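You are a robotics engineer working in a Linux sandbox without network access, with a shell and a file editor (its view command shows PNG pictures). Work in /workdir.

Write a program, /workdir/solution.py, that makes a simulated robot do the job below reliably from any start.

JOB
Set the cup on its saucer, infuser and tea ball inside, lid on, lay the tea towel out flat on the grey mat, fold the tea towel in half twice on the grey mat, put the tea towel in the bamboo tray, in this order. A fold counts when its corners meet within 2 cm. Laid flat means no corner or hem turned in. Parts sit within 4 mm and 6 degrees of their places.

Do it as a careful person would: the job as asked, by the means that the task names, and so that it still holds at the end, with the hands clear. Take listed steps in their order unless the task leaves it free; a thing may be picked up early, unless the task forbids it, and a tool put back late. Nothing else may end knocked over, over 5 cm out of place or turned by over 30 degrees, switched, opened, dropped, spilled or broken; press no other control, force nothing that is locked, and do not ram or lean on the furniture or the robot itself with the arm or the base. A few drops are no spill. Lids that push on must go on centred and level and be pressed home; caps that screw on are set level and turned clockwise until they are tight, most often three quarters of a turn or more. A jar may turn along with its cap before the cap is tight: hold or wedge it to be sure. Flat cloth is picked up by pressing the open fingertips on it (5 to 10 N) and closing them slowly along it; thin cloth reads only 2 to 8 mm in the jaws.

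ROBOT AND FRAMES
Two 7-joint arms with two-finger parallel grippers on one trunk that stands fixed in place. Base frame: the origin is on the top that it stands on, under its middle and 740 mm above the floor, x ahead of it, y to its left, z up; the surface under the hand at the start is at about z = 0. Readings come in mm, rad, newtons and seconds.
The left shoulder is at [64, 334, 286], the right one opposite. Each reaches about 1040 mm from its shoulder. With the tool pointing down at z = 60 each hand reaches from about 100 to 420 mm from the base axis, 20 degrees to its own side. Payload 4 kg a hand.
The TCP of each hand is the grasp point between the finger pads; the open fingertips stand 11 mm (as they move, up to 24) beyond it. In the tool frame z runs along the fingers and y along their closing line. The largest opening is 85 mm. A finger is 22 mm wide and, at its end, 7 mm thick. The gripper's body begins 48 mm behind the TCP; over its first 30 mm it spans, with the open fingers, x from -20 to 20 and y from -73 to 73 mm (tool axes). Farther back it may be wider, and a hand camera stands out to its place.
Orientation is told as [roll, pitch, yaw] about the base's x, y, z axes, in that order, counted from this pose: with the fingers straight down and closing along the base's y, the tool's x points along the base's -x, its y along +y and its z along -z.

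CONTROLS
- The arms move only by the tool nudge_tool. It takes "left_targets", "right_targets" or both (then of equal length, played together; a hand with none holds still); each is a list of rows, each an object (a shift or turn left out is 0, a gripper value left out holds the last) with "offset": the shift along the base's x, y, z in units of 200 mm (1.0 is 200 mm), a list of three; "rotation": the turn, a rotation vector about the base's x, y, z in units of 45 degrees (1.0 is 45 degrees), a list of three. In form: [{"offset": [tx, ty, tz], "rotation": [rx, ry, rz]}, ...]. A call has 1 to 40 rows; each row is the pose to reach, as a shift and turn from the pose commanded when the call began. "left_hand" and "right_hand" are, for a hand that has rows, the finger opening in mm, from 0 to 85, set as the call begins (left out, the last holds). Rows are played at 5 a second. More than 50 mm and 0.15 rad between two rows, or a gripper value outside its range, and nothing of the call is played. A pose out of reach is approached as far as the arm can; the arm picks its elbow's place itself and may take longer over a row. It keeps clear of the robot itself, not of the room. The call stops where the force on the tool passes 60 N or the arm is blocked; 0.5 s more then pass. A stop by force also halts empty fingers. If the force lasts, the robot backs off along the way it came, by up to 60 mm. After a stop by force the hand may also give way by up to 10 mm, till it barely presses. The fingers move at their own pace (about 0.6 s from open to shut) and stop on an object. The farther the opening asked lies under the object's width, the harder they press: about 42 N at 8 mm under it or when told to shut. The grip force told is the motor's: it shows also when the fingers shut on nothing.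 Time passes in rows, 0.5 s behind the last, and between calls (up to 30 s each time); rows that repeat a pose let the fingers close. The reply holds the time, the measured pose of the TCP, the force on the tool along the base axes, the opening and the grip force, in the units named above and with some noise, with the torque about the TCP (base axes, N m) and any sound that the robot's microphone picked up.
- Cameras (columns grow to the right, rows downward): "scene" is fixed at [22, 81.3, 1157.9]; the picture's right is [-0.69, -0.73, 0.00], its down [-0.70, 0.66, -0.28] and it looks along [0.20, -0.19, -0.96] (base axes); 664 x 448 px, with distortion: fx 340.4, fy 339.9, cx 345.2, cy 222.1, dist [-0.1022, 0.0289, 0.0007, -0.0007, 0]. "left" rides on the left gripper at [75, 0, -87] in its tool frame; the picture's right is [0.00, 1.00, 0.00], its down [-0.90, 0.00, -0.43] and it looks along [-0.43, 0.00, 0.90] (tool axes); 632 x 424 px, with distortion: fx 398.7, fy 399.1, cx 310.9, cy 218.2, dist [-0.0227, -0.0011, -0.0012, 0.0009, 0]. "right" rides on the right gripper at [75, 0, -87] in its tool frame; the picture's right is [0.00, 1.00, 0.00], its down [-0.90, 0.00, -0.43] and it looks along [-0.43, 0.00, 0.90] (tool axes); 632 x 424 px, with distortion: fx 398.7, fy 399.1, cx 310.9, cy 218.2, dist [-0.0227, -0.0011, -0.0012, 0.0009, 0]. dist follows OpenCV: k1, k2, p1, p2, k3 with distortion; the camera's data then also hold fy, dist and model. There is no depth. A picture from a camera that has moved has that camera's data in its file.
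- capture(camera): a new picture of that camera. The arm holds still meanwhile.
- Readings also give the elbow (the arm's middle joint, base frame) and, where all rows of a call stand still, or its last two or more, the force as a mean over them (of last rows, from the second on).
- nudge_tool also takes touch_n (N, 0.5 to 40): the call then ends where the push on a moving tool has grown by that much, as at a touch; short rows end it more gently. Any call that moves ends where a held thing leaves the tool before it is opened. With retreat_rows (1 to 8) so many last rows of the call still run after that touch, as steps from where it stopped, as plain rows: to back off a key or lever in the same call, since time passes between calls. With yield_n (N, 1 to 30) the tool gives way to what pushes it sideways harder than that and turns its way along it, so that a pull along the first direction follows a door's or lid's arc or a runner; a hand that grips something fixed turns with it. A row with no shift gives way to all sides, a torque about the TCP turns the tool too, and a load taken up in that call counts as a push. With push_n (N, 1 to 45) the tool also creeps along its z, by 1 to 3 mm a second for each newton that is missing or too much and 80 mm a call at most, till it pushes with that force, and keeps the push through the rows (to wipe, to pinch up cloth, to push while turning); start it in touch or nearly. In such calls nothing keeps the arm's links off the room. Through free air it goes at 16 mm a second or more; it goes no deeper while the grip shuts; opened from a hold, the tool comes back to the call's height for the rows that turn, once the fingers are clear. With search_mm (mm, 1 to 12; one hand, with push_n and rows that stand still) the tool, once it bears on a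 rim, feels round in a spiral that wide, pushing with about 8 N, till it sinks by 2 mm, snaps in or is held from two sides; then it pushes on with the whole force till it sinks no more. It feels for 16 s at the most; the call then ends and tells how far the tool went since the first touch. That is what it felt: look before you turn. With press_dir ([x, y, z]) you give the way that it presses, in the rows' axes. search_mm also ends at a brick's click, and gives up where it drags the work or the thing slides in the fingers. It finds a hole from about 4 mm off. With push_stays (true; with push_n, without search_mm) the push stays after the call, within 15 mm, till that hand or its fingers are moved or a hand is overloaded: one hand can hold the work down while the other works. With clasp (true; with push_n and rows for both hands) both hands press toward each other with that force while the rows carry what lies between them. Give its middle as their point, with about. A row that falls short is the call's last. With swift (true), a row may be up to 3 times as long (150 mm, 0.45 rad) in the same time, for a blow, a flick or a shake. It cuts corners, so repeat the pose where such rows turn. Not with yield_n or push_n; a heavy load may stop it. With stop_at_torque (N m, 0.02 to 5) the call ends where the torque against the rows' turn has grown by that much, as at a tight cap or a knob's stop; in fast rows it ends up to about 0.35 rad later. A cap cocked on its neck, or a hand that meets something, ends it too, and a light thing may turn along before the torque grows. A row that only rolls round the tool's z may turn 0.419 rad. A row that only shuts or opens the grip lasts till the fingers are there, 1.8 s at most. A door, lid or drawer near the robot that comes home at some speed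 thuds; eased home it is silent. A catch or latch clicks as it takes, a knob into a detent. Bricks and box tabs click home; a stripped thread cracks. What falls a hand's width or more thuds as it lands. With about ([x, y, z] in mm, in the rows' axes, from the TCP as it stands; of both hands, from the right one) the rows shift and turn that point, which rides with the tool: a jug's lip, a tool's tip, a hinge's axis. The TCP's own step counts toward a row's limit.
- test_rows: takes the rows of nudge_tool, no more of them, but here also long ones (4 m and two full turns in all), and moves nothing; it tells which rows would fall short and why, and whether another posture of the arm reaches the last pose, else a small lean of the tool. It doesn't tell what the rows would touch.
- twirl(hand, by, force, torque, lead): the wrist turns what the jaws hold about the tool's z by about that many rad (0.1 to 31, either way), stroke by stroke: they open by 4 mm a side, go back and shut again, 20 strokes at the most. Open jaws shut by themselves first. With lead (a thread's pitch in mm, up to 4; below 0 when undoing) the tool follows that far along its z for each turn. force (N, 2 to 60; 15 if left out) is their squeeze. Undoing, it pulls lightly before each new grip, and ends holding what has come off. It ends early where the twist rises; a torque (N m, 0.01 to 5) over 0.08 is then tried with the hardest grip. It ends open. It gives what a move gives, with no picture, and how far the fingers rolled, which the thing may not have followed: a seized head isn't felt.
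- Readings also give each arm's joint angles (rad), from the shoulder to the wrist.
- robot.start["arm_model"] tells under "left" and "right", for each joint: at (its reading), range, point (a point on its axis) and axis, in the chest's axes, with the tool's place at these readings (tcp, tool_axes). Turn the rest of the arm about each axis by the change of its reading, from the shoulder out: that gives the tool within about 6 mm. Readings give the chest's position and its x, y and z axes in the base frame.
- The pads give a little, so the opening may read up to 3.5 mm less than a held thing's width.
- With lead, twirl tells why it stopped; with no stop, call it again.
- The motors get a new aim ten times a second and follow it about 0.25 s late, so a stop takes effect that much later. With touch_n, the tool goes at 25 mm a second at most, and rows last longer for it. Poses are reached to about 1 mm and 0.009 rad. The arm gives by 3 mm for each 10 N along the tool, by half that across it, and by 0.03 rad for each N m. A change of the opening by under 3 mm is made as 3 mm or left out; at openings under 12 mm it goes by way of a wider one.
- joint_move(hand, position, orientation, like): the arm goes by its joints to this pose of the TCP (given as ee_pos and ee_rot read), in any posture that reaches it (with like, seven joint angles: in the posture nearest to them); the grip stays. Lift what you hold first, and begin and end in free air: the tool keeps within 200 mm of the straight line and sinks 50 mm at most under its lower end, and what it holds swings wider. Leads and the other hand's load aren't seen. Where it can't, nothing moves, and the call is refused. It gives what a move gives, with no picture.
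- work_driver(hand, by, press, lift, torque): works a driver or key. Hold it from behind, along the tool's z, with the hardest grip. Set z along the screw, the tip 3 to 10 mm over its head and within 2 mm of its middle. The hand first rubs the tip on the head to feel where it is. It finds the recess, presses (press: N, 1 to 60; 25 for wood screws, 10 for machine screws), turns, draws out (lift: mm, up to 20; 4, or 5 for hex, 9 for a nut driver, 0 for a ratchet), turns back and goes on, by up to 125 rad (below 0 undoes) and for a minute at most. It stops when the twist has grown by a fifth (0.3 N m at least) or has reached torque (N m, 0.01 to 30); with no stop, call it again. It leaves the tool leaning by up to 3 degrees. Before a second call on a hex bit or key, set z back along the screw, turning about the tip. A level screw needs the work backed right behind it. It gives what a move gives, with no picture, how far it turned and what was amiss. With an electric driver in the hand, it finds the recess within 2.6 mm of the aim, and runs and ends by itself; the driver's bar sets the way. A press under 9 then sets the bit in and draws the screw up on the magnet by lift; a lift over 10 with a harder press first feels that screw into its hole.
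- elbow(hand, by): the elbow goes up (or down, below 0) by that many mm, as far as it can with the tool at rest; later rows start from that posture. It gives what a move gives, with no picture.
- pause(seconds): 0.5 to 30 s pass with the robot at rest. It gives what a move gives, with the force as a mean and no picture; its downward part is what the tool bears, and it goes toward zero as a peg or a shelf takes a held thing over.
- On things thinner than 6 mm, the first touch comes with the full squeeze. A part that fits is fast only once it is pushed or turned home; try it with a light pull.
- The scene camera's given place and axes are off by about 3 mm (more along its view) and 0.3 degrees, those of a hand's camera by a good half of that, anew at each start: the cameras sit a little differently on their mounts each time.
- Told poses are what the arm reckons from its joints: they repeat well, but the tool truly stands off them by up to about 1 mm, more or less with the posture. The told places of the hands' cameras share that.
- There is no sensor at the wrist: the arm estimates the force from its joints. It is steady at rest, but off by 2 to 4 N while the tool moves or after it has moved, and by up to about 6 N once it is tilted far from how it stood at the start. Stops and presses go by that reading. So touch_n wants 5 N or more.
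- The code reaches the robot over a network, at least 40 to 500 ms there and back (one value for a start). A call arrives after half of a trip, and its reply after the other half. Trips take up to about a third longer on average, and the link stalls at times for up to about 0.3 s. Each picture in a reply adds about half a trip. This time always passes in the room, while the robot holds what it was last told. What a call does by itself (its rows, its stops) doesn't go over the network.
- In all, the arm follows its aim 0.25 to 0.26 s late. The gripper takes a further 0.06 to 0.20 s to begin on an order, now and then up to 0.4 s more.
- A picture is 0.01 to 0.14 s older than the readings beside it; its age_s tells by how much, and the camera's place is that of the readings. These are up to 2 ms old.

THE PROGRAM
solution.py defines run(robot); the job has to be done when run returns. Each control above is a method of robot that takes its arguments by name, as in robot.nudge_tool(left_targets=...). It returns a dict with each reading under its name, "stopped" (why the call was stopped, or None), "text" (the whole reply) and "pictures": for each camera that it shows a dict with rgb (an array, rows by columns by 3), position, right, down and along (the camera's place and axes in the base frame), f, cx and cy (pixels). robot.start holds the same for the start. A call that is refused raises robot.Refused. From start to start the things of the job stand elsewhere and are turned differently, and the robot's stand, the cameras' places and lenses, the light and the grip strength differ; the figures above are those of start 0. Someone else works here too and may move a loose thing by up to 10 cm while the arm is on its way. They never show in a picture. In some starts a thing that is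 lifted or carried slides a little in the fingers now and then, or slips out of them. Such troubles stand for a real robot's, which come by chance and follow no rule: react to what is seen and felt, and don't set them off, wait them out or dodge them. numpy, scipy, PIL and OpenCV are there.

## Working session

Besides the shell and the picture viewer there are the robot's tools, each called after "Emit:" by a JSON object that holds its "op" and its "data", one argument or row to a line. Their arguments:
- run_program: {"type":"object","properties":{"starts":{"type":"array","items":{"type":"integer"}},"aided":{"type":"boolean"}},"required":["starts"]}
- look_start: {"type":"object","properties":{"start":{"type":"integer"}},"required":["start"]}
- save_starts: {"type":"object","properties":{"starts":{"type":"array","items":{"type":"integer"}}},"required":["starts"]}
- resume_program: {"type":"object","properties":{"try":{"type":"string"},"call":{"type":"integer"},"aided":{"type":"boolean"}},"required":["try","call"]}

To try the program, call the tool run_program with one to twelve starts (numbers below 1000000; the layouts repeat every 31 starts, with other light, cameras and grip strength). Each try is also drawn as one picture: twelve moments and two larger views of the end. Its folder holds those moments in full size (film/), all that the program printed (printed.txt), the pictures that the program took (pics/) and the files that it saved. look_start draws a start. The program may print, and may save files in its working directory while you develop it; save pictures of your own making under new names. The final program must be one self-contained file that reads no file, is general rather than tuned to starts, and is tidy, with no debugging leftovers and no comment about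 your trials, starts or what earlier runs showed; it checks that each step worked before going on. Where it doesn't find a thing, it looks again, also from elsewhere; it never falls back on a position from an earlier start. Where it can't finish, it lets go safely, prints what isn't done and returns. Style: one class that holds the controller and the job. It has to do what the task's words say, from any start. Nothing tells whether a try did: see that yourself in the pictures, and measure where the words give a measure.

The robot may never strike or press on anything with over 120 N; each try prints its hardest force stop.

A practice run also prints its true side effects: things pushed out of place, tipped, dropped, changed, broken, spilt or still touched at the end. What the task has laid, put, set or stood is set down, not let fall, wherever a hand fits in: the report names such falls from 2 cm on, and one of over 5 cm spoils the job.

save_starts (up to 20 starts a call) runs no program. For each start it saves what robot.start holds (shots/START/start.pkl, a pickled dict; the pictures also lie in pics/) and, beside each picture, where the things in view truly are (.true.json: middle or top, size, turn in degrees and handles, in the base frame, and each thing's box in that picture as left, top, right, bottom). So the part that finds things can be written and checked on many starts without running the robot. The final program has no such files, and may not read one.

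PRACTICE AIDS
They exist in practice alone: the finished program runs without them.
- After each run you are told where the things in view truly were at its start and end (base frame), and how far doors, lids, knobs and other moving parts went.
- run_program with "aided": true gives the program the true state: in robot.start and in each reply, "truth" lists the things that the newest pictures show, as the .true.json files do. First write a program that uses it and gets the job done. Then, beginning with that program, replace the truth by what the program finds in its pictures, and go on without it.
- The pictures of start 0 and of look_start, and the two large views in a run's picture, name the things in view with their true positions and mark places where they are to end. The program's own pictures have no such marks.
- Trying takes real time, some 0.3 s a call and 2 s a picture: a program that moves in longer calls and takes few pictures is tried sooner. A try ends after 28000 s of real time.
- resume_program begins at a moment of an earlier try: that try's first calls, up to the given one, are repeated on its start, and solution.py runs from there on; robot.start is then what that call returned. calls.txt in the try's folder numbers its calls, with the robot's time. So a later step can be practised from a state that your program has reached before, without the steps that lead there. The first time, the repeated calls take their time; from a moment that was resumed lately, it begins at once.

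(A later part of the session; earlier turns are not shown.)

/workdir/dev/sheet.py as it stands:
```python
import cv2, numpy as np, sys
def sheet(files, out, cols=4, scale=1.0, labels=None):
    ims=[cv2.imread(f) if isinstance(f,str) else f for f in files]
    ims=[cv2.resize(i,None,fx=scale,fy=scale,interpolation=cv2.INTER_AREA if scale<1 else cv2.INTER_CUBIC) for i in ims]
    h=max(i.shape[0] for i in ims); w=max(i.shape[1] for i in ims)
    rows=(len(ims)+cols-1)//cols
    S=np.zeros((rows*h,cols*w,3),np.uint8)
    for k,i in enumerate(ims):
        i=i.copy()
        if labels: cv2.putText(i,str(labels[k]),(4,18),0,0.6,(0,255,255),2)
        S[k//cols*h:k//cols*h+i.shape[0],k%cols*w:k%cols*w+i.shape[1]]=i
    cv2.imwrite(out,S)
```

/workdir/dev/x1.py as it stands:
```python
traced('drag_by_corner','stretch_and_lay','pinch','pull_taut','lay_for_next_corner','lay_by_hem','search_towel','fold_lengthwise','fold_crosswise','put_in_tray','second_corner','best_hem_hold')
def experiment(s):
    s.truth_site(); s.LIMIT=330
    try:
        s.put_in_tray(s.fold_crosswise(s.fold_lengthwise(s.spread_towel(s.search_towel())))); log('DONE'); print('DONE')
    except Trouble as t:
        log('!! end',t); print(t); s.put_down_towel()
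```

Emit:
{"op": "run_program", "data": {
  "starts": [1,2,3,5,7,9,12,15,17,19,24,30],
  "aided": true
}}

```text
start 1: the program ran to its end; ended at 239 s after 94 calls; force stops 0; side effects: none; picture: runs/057_start1/film.png
truly, at the start (base frame, mm): wooden saucer middle [117.0, -133.0, 8.0], turned -60.0 degrees; tall tea cup middle [160.0, 39.0, 39.0], turned 42.0 degrees; tea infuser middle [99.0, 108.0, 29.0], turned 42.0 degrees; tea ball middle [170.0, 171.0, 16.0], turned 42.0 degrees; tea cup lid middle [231.0, 103.0, 19.0], turned 42.0 degrees; tea towel middle [531.0, -667.0, 18.0], its own corners [[549.0, -780.0, 1.0], [497.0, -696.0, 3.0], [507.0, -511.0, 1.0], [498.0, -713.0, 6.0]], 20% lying open; grey mat top [300.0, -223.0, 0.0], turned 135.0 degrees; towel basket top [629.0, -344.0, 4.0], turned 134.0 degrees; bamboo tray middle [629.0, -344.0, 14.0], turned 134.0 degrees
truly, at the end (base frame, mm): wooden saucer middle [117.0, -133.0, 8.0], turned -60.0 degrees; tall tea cup middle [160.0, 39.0, 39.0], turned 42.0 degrees; tea infuser middle [99.0, 108.0, 29.0], turned 42.0 degrees; tea ball middle [170.0, 171.0, 16.0], turned 42.0 degrees; tea cup lid middle [231.0, 103.0, 19.0], turned 42.0 degrees; tea towel middle [629.0, -342.0, 8.0], its own corners [[522.0, -344.0, 8.0], [520.0, -352.0, 5.0], [519.0, -349.0, 6.0], [529.0, -335.0, 27.0]], 26% lying open; grey mat top [300.0, -223.0, 0.0], turned 135.0 degrees; towel basket top [629.0, -344.0, 4.0], turned 134.0 degrees; bamboo tray middle [629.0, -344.0, 14.0], turned 134.0 degrees; black tray middle [164.0, 103.0, 7.0], turned 132.0 degrees
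DONE

start 2: the program ran to its end; ended at 349 s after 134 calls; force stops 0; side effects: none; picture: runs/057_start2/film.png
truly, at the start (base frame, mm): wooden saucer middle [89.0, -151.0, 8.0], turned -84.0 degrees; tall tea cup middle [197.0, 22.0, 39.0], turned 53.0 degrees; tea infuser middle [124.0, 77.0, 29.0], turned 53.0 degrees; tea ball middle [182.0, 153.0, 16.0], turned 53.0 degrees; tea cup lid middle [255.0, 97.0, 19.0], turned 53.0 degrees; tea towel middle [506.0, -640.0, 26.0], its own corners [[569.0, -730.0, 1.0], [549.0, -663.0, 1.0], [432.0, -497.0, 1.0], [510.0, -682.0, 46.0]], 17% lying open; grey mat top [300.0, -223.0, 0.0], turned 135.0 degrees; towel basket top [617.0, -324.0, 4.0], turned 136.0 degrees; bamboo tray middle [617.0, -324.0, 14.0], turned 136.0 degrees
truly, at the end (base frame, mm): wooden saucer middle [89.0, -151.0, 8.0], turned -84.0 degrees; tall tea cup middle [197.0, 22.0, 39.0], turned 53.0 degrees; tea infuser middle [124.0, 77.0, 29.0], turned 53.0 degrees; tea ball middle [182.0, 153.0, 16.0], turned 53.0 degrees; tea cup lid middle [255.0, 97.0, 19.0], turned 53.0 degrees; tea towel middle [348.0, -188.0, 2.0], its own corners [[316.0, -410.0, 1.0], [131.0, -192.0, 15.0], [380.0, 38.0, 9.0], [548.0, -189.0, 23.0]], 96% lying open; grey mat top [300.0, -223.0, 0.0], turned 135.0 degrees; towel basket top [617.0, -324.0, 4.0], turned 136.0 degrees; bamboo tray middle [617.0, -324.0, 14.0], turned 136.0 degrees
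time

start 3: the program ran to its end; ended at 415 s after 171 calls; force stops 0; side effects: none; picture: runs/057_start3/film.png
truly, at the start (base frame, mm): wooden saucer middle [113.0, -109.0, 8.0], turned -88.0 degrees; tall tea cup middle [202.0, 17.0, 39.0], turned 46.0 degrees; tea infuser middle [136.0, 81.0, 29.0], turned 46.0 degrees; tea ball middle [202.0, 150.0, 16.0], turned 46.0 degrees; tea cup lid middle [268.0, 86.0, 19.0], turned 46.0 degrees; tea towel middle [502.0, -641.0, 18.0], its own corners [[600.0, -746.0, 1.0], [485.0, -674.0, 5.0], [484.0, -491.0, 1.0], [378.0, -657.0, 1.0]], 26% lying open; grey mat top [300.0, -223.0, 0.0], turned 135.0 degrees; towel basket top [638.0, -355.0, 4.0], turned 137.0 degrees; bamboo tray middle [638.0, -355.0, 14.0], turned 137.0 degrees
truly, at the end (base frame, mm): wooden saucer middle [113.0, -109.0, 8.0], turned -88.0 degrees; tall tea cup middle [202.0, 17.0, 39.0], turned 46.0 degrees; tea infuser middle [136.0, 81.0, 29.0], turned 46.0 degrees; tea ball middle [202.0, 150.0, 16.0], turned 46.0 degrees; tea cup lid middle [268.0, 86.0, 19.0], turned 46.0 degrees; tea towel middle [327.0, -306.0, 6.0], its own corners [[163.0, -172.0, 1.0], [350.0, -322.0, 10.0], [531.0, -294.0, 21.0], [358.0, -394.0, 4.0]], 37% lying open; grey mat top [300.0, -223.0, 0.0], turned 135.0 degrees; towel basket top [638.0, -355.0, 4.0], turned 137.0 degrees; bamboo tray middle [638.0, -355.0, 14.0], turned 137.0 degrees
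time

start 5: the program ran to its end; ended at 447 s after 194 calls; force stops 0; side effects: none; picture: runs/057_start5/film.png
truly, at the start (base frame, mm): wooden saucer middle [135.0, -119.0, 8.0], turned 115.0 degrees; tall tea cup middle [181.0, 44.0, 39.0], turned 46.0 degrees; tea infuser middle [115.0, 108.0, 29.0], turned 46.0 degrees; tea ball middle [180.0, 176.0, 16.0], turned 46.0 degrees; tea cup lid middle [247.0, 113.0, 19.0], turned 46.0 degrees; tea towel middle [475.0, -642.0, 17.0], its own corners [[579.0, -726.0, 1.0], [470.0, -665.0, 1.0], [389.0, -542.0, 1.0], [386.0, -724.0, 1.0]], 32% lying open; grey mat top [300.0, -223.0, 0.0], turned 135.0 degrees; towel basket top [623.0, -352.0, 4.0], turned 133.0 degrees; bamboo tray middle [623.0, -352.0, 14.0], turned 133.0 degrees
truly, at the end (base frame, mm): wooden saucer middle [135.0, -119.0, 8.0], turned 115.0 degrees; tall tea cup middle [181.0, 44.0, 39.0], turned 46.0 degrees; tea infuser middle [115.0, 108.0, 29.0], turned 46.0 degrees; tea ball middle [180.0, 176.0, 16.0], turned 46.0 degrees; tea cup lid middle [247.0, 113.0, 19.0], turned 46.0 degrees; tea towel middle [622.0, -349.0, 8.0], its own corners [[512.0, -355.0, 11.0], [523.0, -360.0, 25.0], [513.0, -345.0, 5.0], [516.0, -364.0, 6.0]], 26% lying open; grey mat top [300.0, -223.0, 0.0], turned 135.0 degrees; towel basket top [623.0, -352.0, 4.0], turned 133.0 degrees; bamboo tray middle [623.0, -352.0, 14.0], turned 133.0 degrees; black tray middle [180.0, 108.0, 7.0], turned 136.0 degrees
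DONE

start 7: the program ran to its end; ended at 435 s after 206 calls; force stops 0; side effects: none; picture: runs/057_start7/film.png
truly, at the start (base frame, mm): wooden saucer middle [73.0, -134.0, 8.0], turned -56.0 degrees; tall tea cup middle [213.0, 26.0, 39.0], turned 48.0 degrees; tea infuser middle [145.0, 87.0, 29.0], turned 48.0 degrees; tea ball middle [208.0, 158.0, 16.0], turned 48.0 degrees; tea cup lid middle [276.0, 97.0, 19.0], turned 48.0 degrees; tea towel middle [500.0, -614.0, 22.0], its own corners [[539.0, -705.0, 1.0], [477.0, -616.0, 1.0], [482.0, -472.0, 2.0], [453.0, -681.0, 22.0]], 19% lying open; grey mat top [300.0, -223.0, 0.0], turned 135.0 degrees; towel basket top [606.0, -327.0, 4.0], turned 138.0 degrees; bamboo tray middle [606.0, -327.0, 14.0], turned 138.0 degrees
truly, at the end (base frame, mm): wooden saucer middle [73.0, -134.0, 8.0], turned -56.0 degrees; tall tea cup middle [213.0, 26.0, 39.0], turned 48.0 degrees; tea infuser middle [145.0, 87.0, 29.0], turned 48.0 degrees; tea ball middle [208.0, 158.0, 16.0], turned 48.0 degrees; tea cup lid middle [276.0, 97.0, 19.0], turned 48.0 degrees; tea towel middle [295.0, -176.0, 7.0], its own corners [[215.0, -68.0, 1.0], [490.0, -73.0, 14.0], [307.0, -373.0, 1.0], [122.0, -236.0, 11.0]], 66% lying open; grey mat top [300.0, -223.0, 0.0], turned 135.0 degrees; towel basket top [606.0, -327.0, 4.0], turned 138.0 degrees; black tray middle [210.0, 89.0, 7.0], turned 138.0 degrees
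time

start 9: the program ran to its end; ended at 234 s after 104 calls; force stops 0; side effects: none; picture: runs/057_start9/film.png
truly, at the start (base frame, mm): wooden saucer middle [82.0, -120.0, 8.0], turned -179.0 degrees; tall tea cup middle [169.0, 15.0, 39.0], turned 46.0 degrees; tea infuser middle [103.0, 79.0, 29.0], turned 46.0 degrees; tea ball middle [169.0, 147.0, 16.0], turned 46.0 degrees; tea cup lid middle [235.0, 83.0, 19.0], turned 46.0 degrees; tea towel middle [512.0, -631.0, 20.0], its own corners [[523.0, -735.0, 1.0], [479.0, -658.0, 1.0], [503.0, -496.0, 1.0], [514.0, -653.0, 36.0]], 21% lying open; grey mat top [301.0, -223.0, 0.0], turned 135.0 degrees; towel basket top [596.0, -318.0, 4.0], turned 131.0 degrees; black tray middle [168.0, 78.0, 7.0], turned 136.0 degrees; bamboo tray middle [596.0, -318.0, 14.0], turned 131.0 degrees
truly, at the end (base frame, mm): wooden saucer middle [82.0, -120.0, 8.0], turned -179.0 degrees; tall tea cup middle [169.0, 15.0, 39.0], turned 46.0 degrees; tea infuser middle [103.0, 79.0, 29.0], turned 46.0 degrees; tea ball middle [169.0, 147.0, 16.0], turned 46.0 degrees; tea cup lid middle [235.0, 83.0, 19.0], turned 46.0 degrees; tea towel middle [597.0, -316.0, 8.0], its own corners [[489.0, -310.0, 8.0], [488.0, -322.0, 5.0], [486.0, -320.0, 7.0], [496.0, -315.0, 29.0]], 26% lying open; grey mat top [301.0, -223.0, 0.0], turned 135.0 degrees; towel basket top [596.0, -318.0, 4.0], turned 131.0 degrees; bamboo tray middle [596.0, -318.0, 14.0], turned 131.0 degrees; black tray middle [168.0, 78.0, 7.0], turned 136.0 degrees
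DONE

start 12: the program ran to its end; ended at 363 s after 168 calls; force stops 0; side effects: none; picture: runs/057_start12/film.png
truly, at the start (base frame, mm): wooden saucer middle [120.0, -109.0, 8.0], turned 180.0 degrees; tall tea cup middle [193.0, 30.0, 39.0], turned 42.0 degrees; tea infuser middle [131.0, 99.0, 29.0], turned 42.0 degrees; tea ball middle [202.0, 162.0, 16.0], turned 42.0 degrees; tea cup lid middle [264.0, 94.0, 19.0], turned 42.0 degrees; tea towel middle [511.0, -603.0, 18.0], its own corners [[577.0, -720.0, 1.0], [515.0, -625.0, 1.0], [523.0, -476.0, 1.0], [602.0, -557.0, 3.0]], 25% lying open; grey mat top [300.0, -223.0, 0.0], turned 135.0 degrees; towel basket top [615.0, -347.0, 4.0], turned 135.0 degrees; bamboo tray middle [615.0, -347.0, 14.0], turned 135.0 degrees; black tray middle [196.0, 94.0, 7.0], turned 132.0 degrees
truly, at the end (base frame, mm): wooden saucer middle [120.0, -109.0, 8.0], turned 180.0 degrees; tall tea cup middle [193.0, 30.0, 39.0], turned 42.0 degrees; tea infuser middle [131.0, 99.0, 29.0], turned 42.0 degrees; tea ball middle [202.0, 162.0, 16.0], turned 42.0 degrees; tea cup lid middle [264.0, 94.0, 19.0], turned 42.0 degrees; tea towel middle [616.0, -343.0, 8.0], its own corners [[507.0, -346.0, 26.0], [530.0, -363.0, 11.0], [508.0, -358.0, 6.0], [510.0, -359.0, 5.0]], 27% lying open; grey mat top [300.0, -223.0, 0.0], turned 135.0 degrees; towel basket top [615.0, -347.0, 4.0], turned 135.0 degrees; bamboo tray middle [615.0, -347.0, 14.0], turned 135.0 degrees; black tray middle [196.0, 94.0, 7.0], turned 132.0 degrees
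DONE

start 15: the program ran to its end; ended at 364 s after 160 calls; force stops 0; side effects: none; picture: runs/057_start15/film.png
truly, at the start (base frame, mm): wooden saucer middle [115.0, -112.0, 8.0], turned 29.0 degrees; tall tea cup middle [182.0, 23.0, 39.0], turned 44.0 degrees; tea infuser middle [118.0, 89.0, 29.0], turned 44.0 degrees; tea ball middle [187.0, 155.0, 16.0], turned 44.0 degrees; tea cup lid middle [250.0, 89.0, 19.0], turned 44.0 degrees; tea towel middle [480.0, -566.0, 25.0], its own corners [[539.0, -680.0, 1.0], [490.0, -581.0, 1.0], [450.0, -434.0, 1.0], [402.0, -579.0, 50.0]], 19% lying open; grey mat top [301.0, -223.0, 0.0], turned 135.0 degrees; towel basket top [642.0, -355.0, 4.0], turned 137.0 degrees; bamboo tray middle [642.0, -355.0, 14.0], turned 137.0 degrees
truly, at the end (base frame, mm): wooden saucer middle [115.0, -112.0, 8.0], turned 29.0 degrees; tall tea cup middle [182.0, 23.0, 39.0], turned 44.0 degrees; tea infuser middle [118.0, 89.0, 29.0], turned 44.0 degrees; tea ball middle [187.0, 155.0, 16.0], turned 44.0 degrees; tea cup lid middle [250.0, 89.0, 19.0], turned 44.0 degrees; tea towel middle [377.0, -196.0, 2.0], its own corners [[150.0, -211.0, 8.0], [344.0, -414.0, 6.0], [604.0, -187.0, 11.0], [400.0, 11.0, 11.0]], 97% lying open; grey mat top [301.0, -223.0, 0.0], turned 135.0 degrees; towel basket top [642.0, -355.0, 4.0], turned 137.0 degrees; bamboo tray middle [642.0, -355.0, 14.0], turned 137.0 degrees
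time

start 17: the program ran to its end; ended at 210 s after 95 calls; force stops 0; side effects: none; picture: runs/057_start17/film.png
truly, at the start (base frame, mm): wooden saucer middle [88.0, -72.0, 8.0], turned 132.0 degrees; tall tea cup middle [209.0, 25.0, 39.0], turned 55.0 degrees; tea infuser middle [134.0, 78.0, 29.0], turned 55.0 degrees; tea ball middle [189.0, 155.0, 16.0], turned 55.0 degrees; tea cup lid middle [264.0, 102.0, 19.0], turned 55.0 degrees; tea towel middle [557.0, -637.0, 18.0], its own corners [[613.0, -737.0, 1.0], [565.0, -647.0, 1.0], [484.0, -496.0, 1.0], [552.0, -665.0, 42.0]], 20% lying open; grey mat top [300.0, -223.0, 0.0], turned 135.0 degrees; towel basket top [612.0, -330.0, 4.0], turned 134.0 degrees; black tray middle [198.0, 87.0, 7.0], turned 145.0 degrees; bamboo tray middle [612.0, -330.0, 14.0], turned 134.0 degrees
truly, at the end (base frame, mm): wooden saucer middle [88.0, -72.0, 8.0], turned 132.0 degrees; tall tea cup middle [209.0, 25.0, 39.0], turned 55.0 degrees; tea infuser middle [134.0, 78.0, 29.0], turned 55.0 degrees; tea ball middle [189.0, 155.0, 16.0], turned 55.0 degrees; tea cup lid middle [264.0, 102.0, 19.0], turned 55.0 degrees; tea towel middle [615.0, -326.0, 8.0], its own corners [[509.0, -337.0, 6.0], [509.0, -340.0, 6.0], [503.0, -335.0, 15.0], [514.0, -335.0, 19.0]], 27% lying open; grey mat top [300.0, -223.0, 0.0], turned 135.0 degrees; towel basket top [612.0, -329.0, 4.0], turned 134.0 degrees; bamboo tray middle [612.0, -329.0, 14.0], turned 134.0 degrees; black tray middle [198.0, 87.0, 7.0], turned 145.0 degrees
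DONE

start 19: the program ran to its end; ended at 210 s after 95 calls; force stops 0; side effects: none; picture: runs/057_start19/film.png
truly, at the start (base frame, mm): wooden saucer middle [118.0, -113.0, 8.0], turned 171.0 degrees; tall tea cup middle [184.0, 46.0, 39.0], turned 43.0 degrees; tea infuser middle [122.0, 113.0, 29.0], turned 43.0 degrees; tea ball middle [192.0, 178.0, 16.0], turned 43.0 degrees; tea cup lid middle [254.0, 110.0, 19.0], turned 43.0 degrees; tea towel middle [476.0, -627.0, 21.0], its own corners [[601.0, -708.0, 10.0], [495.0, -636.0, 1.0], [422.0, -530.0, 1.0], [440.0, -696.0, 1.0]], 27% lying open; grey mat top [300.0, -223.0, 0.0], turned 135.0 degrees; towel basket top [615.0, -347.0, 4.0], turned 135.0 degrees; black tray middle [187.0, 109.0, 7.0], turned 133.0 degrees; bamboo tray middle [615.0, -347.0, 14.0], turned 135.0 degrees
truly, at the end (base frame, mm): wooden saucer middle [118.0, -113.0, 8.0], turned 171.0 degrees; tall tea cup middle [184.0, 46.0, 39.0], turned 43.0 degrees; tea infuser middle [122.0, 113.0, 29.0], turned 43.0 degrees; tea ball middle [192.0, 178.0, 16.0], turned 43.0 degrees; tea cup lid middle [254.0, 110.0, 19.0], turned 43.0 degrees; tea towel middle [617.0, -347.0, 8.0], its own corners [[508.0, -363.0, 9.0], [511.0, -362.0, 5.0], [512.0, -357.0, 25.0], [513.0, -366.0, 17.0]], 26% lying open; grey mat top [300.0, -223.0, 0.0], turned 135.0 degrees; towel basket top [615.0, -347.0, 4.0], turned 135.0 degrees; bamboo tray middle [615.0, -347.0, 14.0], turned 135.0 degrees; black tray middle [187.0, 109.0, 7.0], turned 133.0 degrees
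DONE

start 24: the program ran to its end; ended at 353 s after 139 calls; force stops 0; side effects: none; picture: runs/057_start24/film.png
truly, at the start (base frame, mm): wooden saucer middle [113.0, -56.0, 8.0], turned -45.0 degrees; tall tea cup middle [181.0, 75.0, 39.0], turned 44.0 degrees; tea infuser middle [117.0, 141.0, 29.0], turned 44.0 degrees; tea ball middle [186.0, 207.0, 16.0], turned 44.0 degrees; tea cup lid middle [250.0, 141.0, 19.0], turned 44.0 degrees; tea towel middle [510.0, -554.0, 20.0], its own corners [[589.0, -675.0, 1.0], [496.0, -570.0, 1.0], [466.0, -434.0, 1.0], [534.0, -566.0, 44.0]], 19% lying open; grey mat top [301.0, -152.0, 0.0], turned 135.0 degrees; towel basket top [616.0, -257.0, 4.0], turned 133.0 degrees; black tray middle [182.0, 138.0, 7.0], turned 134.0 degrees; bamboo tray middle [616.0, -257.0, 14.0], turned 133.0 degrees
truly, at the end (base frame, mm): wooden saucer middle [113.0, -56.0, 8.0], turned -45.0 degrees; tall tea cup middle [181.0, 75.0, 39.0], turned 44.0 degrees; tea infuser middle [117.0, 141.0, 29.0], turned 44.0 degrees; tea ball middle [186.0, 207.0, 16.0], turned 44.0 degrees; tea cup lid middle [250.0, 141.0, 19.0], turned 44.0 degrees; tea towel middle [369.0, -112.0, 3.0], its own corners [[600.0, -92.0, 4.0], [379.0, 93.0, 13.0], [155.0, -160.0, 18.0], [340.0, -322.0, 15.0]], 90% lying open; grey mat top [301.0, -152.0, 0.0], turned 135.0 degrees; towel basket top [616.0, -257.0, 4.0], turned 133.0 degrees; bamboo tray middle [616.0, -257.0, 14.0], turned 133.0 degrees
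time

start 30: the program ran to its end; ended at 382 s after 154 calls; force stops 0; side effects: none; picture: runs/057_start30/film.png
truly, at the start (base frame, mm): wooden saucer middle [72.0, -138.0, 8.0], turned 92.0 degrees; tall tea cup middle [141.0, 71.0, 39.0], turned 31.0 degrees; tea infuser middle [93.0, 150.0, 29.0], turned 31.0 degrees; tea ball middle [175.0, 199.0, 16.0], turned 31.0 degrees; tea cup lid middle [222.0, 120.0, 19.0], turned 31.0 degrees; tea towel middle [527.0, -610.0, 17.0], its own corners [[578.0, -714.0, 1.0], [507.0, -654.0, 4.0], [507.0, -433.0, 1.0], [470.0, -658.0, 1.0]], 28% lying open; grey mat top [265.0, -187.0, 0.0], turned 135.0 degrees; towel basket top [580.0, -311.0, 4.0], turned 135.0 degrees; bamboo tray middle [580.0, -311.0, 14.0], turned 135.0 degrees
truly, at the end (base frame, mm): wooden saucer middle [72.0, -138.0, 8.0], turned 92.0 degrees; tall tea cup middle [141.0, 71.0, 39.0], turned 31.0 degrees; tea infuser middle [93.0, 150.0, 29.0], turned 31.0 degrees; tea ball middle [175.0, 199.0, 16.0], turned 31.0 degrees; tea cup lid middle [222.0, 120.0, 19.0], turned 31.0 degrees; tea towel middle [290.0, -239.0, 7.0], its own corners [[334.0, -347.0, 14.0], [146.0, -200.0, 3.0], [375.0, -380.0, 1.0], [445.0, -101.0, 6.0]], 48% lying open; grey mat top [265.0, -187.0, 0.0], turned 135.0 degrees; towel basket top [580.0, -311.0, 4.0], turned 135.0 degrees; black tray middle [156.0, 133.0, 7.0], turned 121.0 degrees
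time
```

```bash
cd /workdir/dev; python3 brief.py 057; cd ../runs; grep -h "fold size\|TRUE fold" 057*/log.txt
```

```text
1: search #4:20 DRAG #12:32 D421 #24:50 S260 #36:94 search #40:94 S271 #54:99 OK FOLD1 #67:52 spread=16 FOLD2 #82:26 spread=19 TRAY #94:26 spread=19 DONE real 948
2: search #4:17 DRAG #13:38 D409 #25:54 S270 #37:97 search #41:97 #43:97 S272 #58:99 S277 #72:96 S270 #86:92 DRAG #96:55 D400 #108:48 S257 #120:77 S276 #134:96 !! end time real 1281
3: search #4:26 DRAG #13:45 D466 #25:52 L335 #37:91 S255 #50:81 search #54:81 !! the towel is not in the fingers #71:29 DRAG #81:34 S296 #93:63 search #97:63 L300 #111:90 S249 #123:85 S276 #137:85 DRAG #147:49 D466 #159:52 S288 #171:37 !! end time real 1541
5: search #4:32 DRAG #12:50 D444 #24:49 L328 #36:86 S239 #48:86 search #52:86 S247 #66:90 DRAG #76:59 D433 #88:53 L315 #100:84 S227 #112:83 S219 #126:92 S267 #140:98 S271 #154:99 OK FOLD1 #167:52 spread=10 FOLD2 #182:26 spread=17 TRAY #194:26 spread=19 DONE real 1718
7: search #4:19 DRAG #13:34 D449 #25:48 L326 #37:89 S256 #49:81 S259 #63:88 S270 #77:98 S272 #91:93 DRAG #101:54 D460 #113:49 L324 #125:94 S266 #137:96 search #141:96 !! stopped in row 4 (right hand): the held thing left the to #157:44 DRAG #166:56 D429 #178:54 L302 #190:86 S232 #202:66 search #206:66 !! end time real 1539
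9: search #4:21 DRAG #12:44 D449 #24:52 S262 #36:78 S251 #50:94 S275 #64:98 OK FOLD1 #77:52 spread=14 FOLD2 #92:26 spread=18 TRAY #104:26 spread=12 DONE real 931
12: search #4:25 DRAG #12:45 D432 #24:52 L314 #36:84 S227 #48:85 S224 #62:85 DRAG #72:40 D426 #84:52 S247 #96:91 search #100:91 S263 #114:97 S273 #128:98 OK FOLD1 #141:50 spread=22 FOLD2 #156:25 spread=24 TRAY #168:27 spread=29 DONE real 1407
15: search #4:19 DRAG #12:36 D442 #24:68 D386 #36:76 D413 #48:49 L339 #60:37 !! no second corner is in reach #65:37 DRAG #74:38 D428 #86:52 S259 SHORT! #98:94 S263 #112:97 S263 #126:88 DRAG #136:39 D440 #148:50 S258 #160:97 !! end time real 1367
17: search #4:20 DRAG #12:44 D419 #24:48 S244 #36:94 search #40:94 S270 #54:97 OK FOLD1 #68:51 spread=9 FOLD2 #83:26 spread=21 TRAY #95:27 spread=11 DONE real 855
19: search #4:27 DRAG #12:45 D411 #24:50 S264 #36:83 search #40:83 S259 #54:98 OK FOLD1 #68:50 spread=6 FOLD2 #83:26 spread=16 TRAY #95:26 spread=9 DONE real 884
24: search #4:19 DRAG #12:26 !! the towel is not in the fingers #24:28 search #28:28 DRAG #36:41 D464 #48:44 !! the towel is not in the fingers #60:45 search #64:45 DRAG #72:28 L310 #84:41 !! no second corner is in reach #89:42 search #93:42 DRAG !! the towel is not in the fingers #103:42 search #107:42 DRAG #115:44 D427 #127:52 S242 #139:90 !! end time real 1333
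30: search #4:28 DRAG #12:43 D444 #24:52 S260 #36:74 search #40:74 DRAG #48:41 D427 #60:49 L313 #72:71 S232 #84:66 search #88:66 S284 #102:84 S275 #116:83 DRAG #126:40 D400 #138:47 S227 #150:48 search #154:48 !! end time real 1431
   fold size [151.8 361.1] fill 0.955 at [408.4 131.4   0. ] az -42.5
   TRUE fold 360 spread 16 [[332, 307, 3], [330, 303, 2], [349, -54, 1], [344, -39, 19]] 0.52
   fold size [155.  181.8] fill 0.930 at [415.1 213.2   0. ] az -44.5
   TRUE fold 180 spread 19 [[347, 129, 3], [351, 122, 1], [349, 120, 2], [342, 137, 23]] 0.26
   fold size [150.6 179.8] fill 0.943 at [689.5 203.5   0. ] az -48.6
   TRUE fold 180 spread 19 [[612, 126, 8], [617, 119, 5], [614, 120, 6], [611, 137, 27]] 0.26
   fold size [149.5 356.1] fill 0.951 at [404.  138.3   0. ] az -46.3
   TRUE fold 360 spread 22 [[328, -34, 18], [344, -19, 1], [339, 320, 8], [334, 313, 5]] 0.5
   fold size [148.2 183.7] fill 0.931 at [411.8 206.4   0. ] az -42.1
   TRUE fold 180 spread 24 [[341, 122, 21], [363, 129, 7], [353, 115, 1], [346, 129, 2]] 0.25
   fold size [154.9 176.8] fill 0.912 at [679.9 196.    0. ] az -44.4
   TRUE fold 180 spread 29 [[603, 114, 26], [631, 118, 11], [612, 106, 6], [614, 107, 5]] 0.27
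   fold size [152.9 361.7] fill 0.949 at [382.5 134.2   0. ] az -43.6
   TRUE fold 360 spread 9 [[305, 313, 1], [310, 309, 1], [319, -47, 6], [322, -40, 6]] 0.51
   fold size [149.9 186.3] fill 0.935 at [391.4 208.2   0. ] az -42.1
   TRUE fold 180 spread 21 [[343, 128, 6], [335, 117, 1], [330, 112, 10], [330, 125, 17]] 0.26
   fold size [150.2 176.7] fill 0.938 at [669.1 207.7   0. ] az -46.8
   TRUE fold 180 spread 11 [[598, 122, 6], [600, 120, 6], [593, 119, 15], [600, 127, 19]] 0.27
   fold size [151.9 357.4] fill 0.953 at [410.8 132.3   0. ] az -44.6
   TRUE fold 360 spread 6 [[344, 312, 1], [339, 308, 7], [342, -43, 15], [347, -43, 6]] 0.5
   fold size [153.6 182.7] fill 0.929 at [417.1 210.8   0. ] az -44.4
   TRUE fold 180 spread 16 [[354, 120, 3], [347, 135, 1], [344, 127, 19], [354, 121, 10]] 0.26
   fold size [150.  178.1] fill 0.953 at [686.5 192.1   0. ] az -42.7
   TRUE fold 180 spread 9 [[616, 103, 9], [617, 105, 5], [614, 110, 25], [622, 104, 17]] 0.26
   fold size [149.4 355.1] fill 0.957 at [423.6 137.2   0. ] az -46.7
   TRUE fold 360 spread 10 [[351, -40, 2], [356, -30, 15], [356, 317, 5], [361, 314, 1]] 0.52
   fold size [145.5 181.4] fill 0.942 at [431.7 210.1   0. ] az -42.1
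   TRUE fold 180 spread 17 [[366, 118, 6], [370, 129, 20], [359, 129, 1], [374, 121, 3]] 0.26
   fold size [147.2 179.7] fill 0.943 at [690.2 194.8   0. ] az -47.9
   TRUE fold 180 spread 19 [[613, 111, 11], [624, 115, 25], [607, 119, 5], [622, 107, 6]] 0.26
   fold size [151.4 358.8] fill 0.955 at [370.8 130.9   0. ] az -43.8
   TRUE fold 360 spread 14 [[295, 308, 7], [299, 305, 5], [308, -52, 1], [305, -39, 18]] 0.52
   fold size [148.7 184.3] fill 0.946 at [383.6 207.4   0. ] az -39.1
   TRUE fold 180 spread 18 [[316, 128, 3], [332, 118, 1], [323, 111, 1], [320, 122, 22]] 0.26
   fold size [148.4 177.1] fill 0.945 at [648.7 200.    0. ] az -49.7
   TRUE fold 180 spread 12 [[565, 127, 8], [573, 117, 5], [570, 117, 7], [573, 128, 29]] 0.26
```

```bash
cd /workdir/runs; grep "FLAT?" 057*/log.txt | sed 's/\/log.txt://; s/057_start//; s/FLAT?//'
```

```text
1    False 0.94 tol 5.0 [280. 355. 291. 344.] [-21. -35.] az -37 gaps [4. 3. 6. 2.] 2/23 10/15 6/1 -1/2
1    True 0.99 tol 5.7 [293. 354. 296. 355.] [-9.  2.] az -43 gaps [3. 5. 1. 5.] 5/15 6/15 0/1 4/1
12    False 0.91 tol 5.0 [264. 347. 291. 335.] [-28. -33.] az -35 gaps [ 1.  3. 14.  4.] 13/38 6/18 13/21 4/14
12    False 0.97 tol 5.0 [291. 343. 293. 352.] [ 2. -2.] az -45 gaps [4. 7. 1. 3.] 0/7 11/15 0/1 -1/1
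12    True 0.98 tol 5.7 [288. 346. 294. 351.] [-3.  7.] az -45 gaps [1. 2. 3. 4.] -1/11 6/17 1/1 0/3
15    False 0.94 tol 5.0 [291. 366. 287. 322.] [-29. -26.] az -36 gaps [25. 13.  4.  3.] 67/2 10/11 6/9 0/1
15    False 0.97 tol 5.7 [293. 352. 294. 353.] [5. 6.] az -45 gaps [1. 9. 0. 4.] 1/15 10/15 0/4 3/1
17    False 0.94 tol 5.0 [272. 350. 294. 335.] [-20. -16.] az -38 gaps [8. 2. 3. 6.] -3/24 1/13 0/6 7/9
17    True 0.97 tol 5.0 [294. 346. 293. 355.] [-7.  6.] az -43 gaps [4. 1. 1. 3.] 5/4 -2/8 0/1 0/1
19    True 0.98 tol 5.0 [291. 351. 296. 352.] [4. 2.] az -45 gaps [1. 3. 2. 2.] 2/14 0/1 4/12 0/3
2    False 0.97 tol 5.0 [290. 352. 291. 348.] [-4. -2.] az -44 gaps [2. 6. 4. 3.] -3/1 10/16 5/1 0/1
2    False 0.99 tol 5.7 [287. 350. 294. 349.] [ -9. -14.] az -47 gaps [8. 1. 2. 1.] 11/17 7/16 0/1 -3/10
2    False 0.96 tol 6.4 [290. 351. 293. 338.] [0. 3.] az -45 gaps [1. 7. 3. 5.] 0/16 12/15 2/1 -1/1
2    False 0.92 tol 7.1 [292. 321. 294. 320.] [-9. -2.] az -44 gaps [3. 0. 1. 1.] 20/3 19/9 0/1 -4/1
5    False 0.92 tol 5.0 [248. 342. 295. 352.] [-16.  -2.] az -45 gaps [1. 3. 7. 4.] 21/2 -6/1 4/1 2/10
5    False 0.98 tol 5.0 [292. 345. 294. 348.] [10. -1.] az -49 gaps [1. 4. 1. 1.] -1/15 7/21 -2/6 0/9
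5    True 0.99 tol 5.7 [290. 348. 294. 351.] [4. 8.] az -46 gaps [5. 1. 3. 1.] 6/11 -1/13 0/1 -3/2
7    False 0.98 tol 5.0 [296. 356. 291. 352.] [-2.  5.] az -44 gaps [2. 4. 5. 5.] 4/16 6/13 9/8 5/19
7    False 0.93 tol 5.7 [295. 328. 294. 332.] [-1. -4.] az -44 gaps [1. 1. 6. 4.] -6/4 -2/1 9/9 4/18
7    False 0.96 tol 5.7 [291. 354. 295. 335.] [-17. -10.] az -38 gaps [3. 1. 5. 1.] 3/19 0/12 9/14 6/12
9    False 0.94 tol 5.0 [277. 347. 300. 333.] [9. 9.] az -50 gaps [4. 4. 5. 5.] -14/6 5/15 3/1 2/1
9    True 0.98 tol 5.7 [294. 350. 296. 349.] [-7.  1.] az -43 gaps [1. 0. 2. 0.] 2/16 1/14 0/1 -1/2
```

```bash
cd /workdir/dev; ls old old/055 old/056; grep -n "def smooth_out" -A32 old/056/p_cloth.py | head -60; cat old/056/x1.py | head -60
```

```text
old:
055
056
harness.py
p_cloth.py
p_clothvis.py
p_geom.py
p_head.py

old/055:
harness.py
p_cloth.py
p_clothvis.py
p_geom.py
p_head.py

old/056:
harness.py
p_cloth.py
p_clothvis.py
p_geom.py
p_head.py
329:    def smooth_out(self, towel):
330-        """Stroke the near hem's flaws outward with shut fingertips, while the other hand holds the towel down."""
331-        middle, across, along, _ = self.frame(towel)
332-        for hand in HANDS:
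333-            anchor = self.table_pose(OTHER[hand], middle + 30 * along, self.azimuth(along) + 135, 0)
334-            strokes = []
335-            for place in self.flaws(towel):
336-                outward = self.unit(place - anchor[:3])
337-                pose = self.stroke_pose(hand, place, outward, anchor)
338-                if pose is not None and ((place - middle) @ across < -40) == (hand == "left"):
339-                    strokes += [self.shifted(pose, height * UP - back * outward)
340-                                for back, height in ((80, 45), (80, 1.5), (0, 1.5), (0, 45))]
341-            if strokes:
342-                self.hover({OTHER[hand]: anchor}, 0)
343-                self.move({OTHER[hand]: self.shifted(anchor, -10 * UP)}, step=5, rigid=True, touch_n=6)
344-                self.grip([OTHER[hand]], 0, hold=2, push_n=10, push_stays=True)
345-                self.go({hand: [self.shifted(strokes[0], 110 * UP), strokes[0]]}, opening=0)
346-                self.go({hand: strokes[1:]}, step=18)
347-                self.go({free: self.retire(free) for free in HANDS})
348-
349-    def spread_towel(self, towel):
350-        """Lay the towel out flat on its site; returns how it lies."""
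351-        hem_holds, smooth = 0, False
352-        for _ in range(self.ROUNDS):
353-            if self.lies_flat(towel):
354-                return towel
355-            try:
356-                smooth = (not smooth and self.lies_in_place(towel)
357-                          and all((place - towel["centre"]) @ self.along < -140 for place in self.flaws(towel)))
358-                hold = None if smooth or hem_holds == 5 else self.best_hem_hold(towel)
359-                if smooth:
360-                    self.smooth_out(towel)
361-                elif hold:cat: old/056/x1.py: No such file or directory
```

```bash
cd /workdir/dev; cat vs2.py; ls ../runs/057_start1; ls ../runs/057_start1/pics | head -30; sed -n 1,200p ../runs/057_start19/log.txt | cut -c1-200 | sed -n 60,130p
```

```text
import sys,glob,cv2,numpy as np
from sheet import sheet
# vs2.py run:starts  cols scale [calls]
run,starts=sys.argv[1].split(':'); cols=int(sys.argv[2]); sc=float(sys.argv[3])
fs=[];lab=[]
for st in starts.split(','):
    sel=None
    if '@' in st: st,sel=st.split('@'); sel=sel.split('+')
    d=glob.glob(f'/workdir/runs/{run}_start{st}')[0]
    for f in sorted(glob.glob(d+'/v*.png')):
        n=f[:-4].split('_')[-1]
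        if sel is None and int(n)>4 or sel and n in sel: fs.append(f); lab.append(st+':'+n)
sheet(fs,'/workdir/dev/o.png',cols,sc,lab)
calls.txt
film
film.png
log.txt
pics
printed.txt
solution.py
v01_2.pkl
v01_2.png
v02_4.pkl
v02_4.png
v03_12.pkl
v03_12.png
v04_24.pkl
v04_24.png
v05_36.pkl
v05_36.png
v06_38.pkl
v06_38.png
v07_40.pkl
v07_40.png
v08_54.pkl
v08_54.png
v09_67.pkl
v09_67.png
v10_82.pkl
v10_82.png
v11_94.pkl
v11_94.png
000_left.json
000_left.png
000_right.json
000_right.png
000_scene.json
000_scene.png
003_scene.json
003_scene.png
005_right.json
005_right.png
017_left.json
017_left.png
033_right.json
033_right.png
050_left.json
050_left.png
052_scene.json
052_scene.png
054_right.json
054_right.png
072_left.json
072_left.png
089_left.json
089_left.png
107_left.json
107_left.png
121_right.json
121_right.png
#38 cap scene [[524, -49, 21], [252, -34, 4], [157, 171, 1], [424, 257, 18]] 0.83 23.0
   seen 6 whole True area 0.739 [([417, 272], 0.43)]
#39 t=91.3  L[136.  458.4 240.1] tw180 [-0. -0.] w85.2 F[-2 -2 -2] R[382.7 106.4 398.4] tw154 [-12.  -0.] w85.2 F[0 0 0] E[ 207. -230.  699.]
#40 cap right [[524, -49, 21], [252, -34, 4], [157, 171, 1], [424, 257, 18]] 0.83 23.0
   seen 7 whole True area 0.809 [([423, 267], 0.47), ([160, 172], 0.92)]
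>> best_hem_hold
>> pinch
#41 t=94.5  L[177.2 161.5 151.5] tw213 [0. 0.] w36.8 F[-1 -1  0] R[414.1 248.3 149.5] tw125 [ 0. -0.] w37.2 F[0 1 1] E[429. -23. 640.]
#42 t=95.8  L[177.7 160.7  11.4] tw213 [-0. -0.] w36.8 F[ 0  0 -1] R[413.9 247.5  12.9] tw124 [-0.  0.] w37.2 F[0 1 0] E[455.  47. 584.]
#43 t=97.4  L[178.1 160.3   1.1] tw213 [-0. -0.] w36.8 F[-1  0  2] stopped in row 5 (left hand): the force on the tool changed by as much as was asked; the c
#44 t=99.0  L[179.2 159.8   2.1] tw213 [-1.  0.] w2.4 F[-2  0  9]
#45 t=100.5  R[414.8 247.    0.1] tw125 [-0.  0.] w37.6 F[-1  1  0] E[455.  53. 578.] stopped in row 5 (right hand): the force on the tool changed by as much as was asked; the 
#46 t=102.5  R[414.7 249.7   1.1] tw125 [-0. -0.] w2.0 F[-1  1  8] E[457.  52. 578.]
>> stretch_and_lay
#47 t=105.9  L[261.9 277.5 379.1] tw175 [-0.  0.] w2.4 F[-1 -1  0] R[508.2 275.8 374.3] tw113 [-0.  1.] w2.0 F[ 0  0 -1] E[427. -16. 638.]
>> pull_taut
#48 t=107.3  L[255.4 277.5 379.1] tw175 [-0. -0.] w2.4 F[ 1 -2 -2] R[514.7 276.3 374.9] tw113 [-0.  0.] w2.0 F[-2  2 -1] E[429. -16. 637.] stopped in row 4 (left hand): the force on the tool changed b
<< pull_taut 259.31573242203234
>> lay_by_hem 259.31573242203234
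#49 t=112.6  L[260.4 -11.7  20. ] tw208 [ 0. -0.] w2.4 F[-1 -1  0] R[511.3 -12.1  20.5] tw139 [-0. -0.] w2.0 F[0 0 1] E[ 474. -115.  649.]
#50 t=113.8  L[260.4 -11.6  20. ] tw208 [ 0. -0.] w37.2 F[-1 -1  0] R[510.6 -11.4  20.3] tw139 [-0.  0.] w36.8 F[0 1 1] E[ 474. -114.  649.]
#51 t=116.0  L[260.7 -62.9  10.1] tw212 [ 0. -0.] w37.2 F[-1 -1 -1] R[510.7 -63.2  10.1] tw148 [-0.  0.] w36.8 F[ 0  1 -2] E[ 481. -134.  649.]
#52 t=118.2  L[249.8  26.7 159.4] tw205 [ 0. -0.] w37.2 F[-1  0  0] R[511.3 -64.1 159.9] tw148 [-0.  0.] w36.8 F[ 1  1 -1] E[ 325. -207.  703.]
#53 t=120.2  L[369.7 134.6 439.7] tw194 [-20.  -0.] w85.2 F[-1 -2 -2] R[716.  -31.5 300.1] tw180 [ 0. -0.] w85.2 F[ 0  0 -1] E[ 462. -214.  662.]
#54 cap left [[536, 305, 12], [242, 305, 3], [245, -43, 14], [533, -45, 1]] 0.98 14.0
   seen 8 whole True area 0.956 [([536, 307], 0.8), ([241, 304], 0.91), ([246, -48], 0.5), ([534, -48], 0.69)]
   FLAT? True 0.98 tol 5.0 [291. 351. 296. 352.] [4. 2.] az -45 gaps [1. 3. 2. 2.] 2/14 0/1 4/12 0/3
>> fold_lengthwise
>> pinch
#55 t=123.5  L[386.2 294.7 150.6] tw268 [-0. -0.] w37.6 F[-1  1 -1] R[387.7 -32.4 152.9] tw216 [15. -0.] w36.8 F[0 0 0] E[ 392. -176.  690.]
#56 t=125.8 joint_move R[388.3 -33.3 153. ] tw216 [15.  0.] w36.8 F[ 0  0 -1] E[ 329. -156.  702.] [-0.112, 0.157, -0.518, 2.244, 0.206, 1.016, 0.25]
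#57 t=127.2  L[385.1 295.6  11.5] tw268 [-0.  0.] w37.6 F[-1  0  0] R[388.6 -31.1  14.3] tw216 [15. -0.] w36.8 F[-1  0 -2] E[419. -16. 641.]
#58 t=128.8  L[386.6 295.4   1.4] tw268 [-0.  0.] w37.6 F[-2  0  2] stopped in row 5 (left hand): the force on the tool changed by as much as was asked; the c
#59 t=134.6  L[388.2 295.4   2.4] tw268 [0. 1.] w4.0 F[-2  0  8]
#60 t=136.1  R[389.2 -31.7   2.7] tw216 [15.  0.] w36.8 F[-1  1  1] E[420.  -1. 633.] stopped in row 5 (right hand): the force on the tool changed by as much as was asked; the 
#61 t=138.1  R[390.3 -31.3   3.9] tw216 [15.  0.] w2.4 F[2 0 8] E[421.  -4. 634.]
#62 t=141.8  L[282.  294.8 150.3] tw268 [0. 0.] w2.4 F[-1  0  0] R[282.6 -33.  147.8] tw183 [15. -0.] w2.0 F[ 1  0 -2] E[ 313. -154.  704.]
#63 t=144.8  L[473.  296.3   6.8] tw268 [0. 0.] w2.4 F[0 0 0] R[475.5 -30.4   6.8] tw231 [15.  0.] w2.0 F[-1  0 -1] E[472. -43. 628.]
#64 t=145.8  L[472.8 295.9   6.9] tw268 [0. 0.] w30.4 F[0 0 0] R[475.5 -30.4   6.8] tw232 [15.  0.] w30.0 F[-1  0 -2] E[472. -43. 628.]
#65 t=146.8  L[472.3 296.4  67. ] tw268 [0. 0.] w30.4 F[ 0  0 -2] R[475.1 -14.5  65.2] tw229 [15.  0.] w30.0 F[ 0  0 -2] E[440. -85. 659.]
#66 t=148.0  L[472.8 296.2 160.4] tw269 [0. 0.] w30.4 F[ 0  0 -1] R[474.8 -15.  160.5] tw229 [15.  0.] w30.4 F[ 1  1 -2] E[ 375. -143.  692.]
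#67 t=151.8  L[382.7 131.7 379.9] tw194 [-20.  -0.] w84.8 F[-1 -1  0] R[716.6 -31.4 299.4] tw180 [ 0. -0.] w85.2 F[ 1  0 -1] E[ 432. -156.  675.]
#68 cap left [[344, 312, 1], [339, 308, 7], [342, -43, 15], [347, -43, 6]] 0.5 17.0
   seen 9 whole True area 0.479 [([488, -45], 0.4), ([486, 311], 0.39), ([338, 309], 0.91), ([341, -46], 0.79)]
   fold size [151.9 357.4] fill 0.953 at [410.8 132.3   0. ] az -44.6
   TRUE fold 360 spread 6 [[344, 312, 1], [339, 308, 7], [342, -43, 15], [347, -43, 6]] 0.5
>> fold_crosswise
>> pinch
#69 t=155.0  L[135.1 458.1 240.4] tw180 [-0.  0.] w84.8 F[-1  0  0]
#70 t=157.2  R[473.9 129.8 152.1] tw122 [12. -0.] w37.2 F[0 0 1] E[411. -82. 669.]
#71 t=158.4  R[474.7 129.6  14.1] tw122 [12. -0.] w37.2 F[ 0  0 -1] E[482. -19. 610.]
#72 t=160.0  R[474.1 129.7   1.9] tw122 [12. -0.] w37.2 F[0 0 0] E[486. -12. 603.] stopped in row 5 (right hand): the force on the tool changed by as much as was asked; the 
#73 t=162.0  R[474.7 131.2   2.9] tw122 [12.  0.] w2.8 F[0 2 8] E[484. -11. 604.]
#74 t=163.4  R[473.8 127.6  77. ] tw122 [12.  0.] w2.8 F[ 0  1 -1] E[448. -50. 643.]
#75 t=166.6  L[366.7 128.4  25.9] tw195 [-12.   0.] w50.0 F[-1  0 -1]
#76 t=168.0  L[366.7 128.5  26.1] tw195 [-12.   0.] w4.0 F[-1 -1 -1]
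#77 t=171.6  L[363.3 -50.9 155.9] tw211 [-12.   0.] w4.0 F[-1  0  0] R[477.  -50.9 182.2] tw145 [12. -0.] w2.8 F[ 0  1 -1] E[ 332. -174.  703.]
#78 t=176.9  L[363.5 262.2  11.7] tw182 [-12.  30.] w4.0 F[-1 -2  0] R[477.  288.3  10.9] tw113 [12. 30.] w2.8 F[-2  0  0] E[442. 176. 406.]
#79 t=177.9  L[362.2 262.3  10.6] tw182 [-12.  30.] w20.0 F[-1  0 -1] R[477.1 288.2  11. ] tw113 [12. 30.] w20.0 F[-1  0 -2] E[442. 178. 402.]
#80 t=179.7  L[351.1 290.7  60.6] tw179 [-12.  30.] w20.0 F[ 0 -1 -1] R[489.3 318.2  61.7] tw113 [10. 25.] w20.0 F[ 0  0 -1] E[438. 172. 424.]
#81 t=181.0  L[350.7 291.4 160.9] tw179 [-12.  29.] w20.0 F[-1  0 -1] R[488.5 318.8 160.8] tw113 [ 8. 20.] w20.0 F[ 0  0 -1] E[426. 141. 497.]
#82 t=184.4  L[397.1 213.4 209.3] tw186 [-20.   0.] w85.2 F[-1  1  0] R[715.3 -30.8 298.5] tw180 [-0.  0.] w85.2 F[0 0 0] E[ 428. -151.  676.]
#83 cap left [[354, 120, 3], [347, 135, 1], [344, 127, 19], [354, 121, 10]] 0.26 24.0
   seen 10 whole True area 0.242 [([491, 121], 0.66), ([343, 123], 0.84)]
   fold size [153.6 182.7] fill 0.929 at [417.1 210.8   0. ] az -44.4
   TRUE fold 180 spread 16 [[354, 120, 3], [347, 135, 1], [344, 127, 19], [354, 121, 10]] 0.26
>> put_in_tray
>> pinch 40
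#84 t=187.3  L[135.6 458.8 240.7] tw180 [-0.  0.] w85.2 F[-1  0  0]
#85 t=190.8  R[413.9 288.5 151.1] tw106 [0. 0.] w39.6 F[ 1  0 -2] E[367.  19. 639.]
#86 t=192.0  R[412.9 289.9  11.3] tw106 [-0.  0.] w39.6 F[ 0  0 -1] E[388.  86. 582.]
```

```bash
cd /workdir/dev; python3 vs2.py 057:1@54+67+82+94,12@128+141+156+168,19@54+68+83+95 4 0.75
```

```text
(no output)
```

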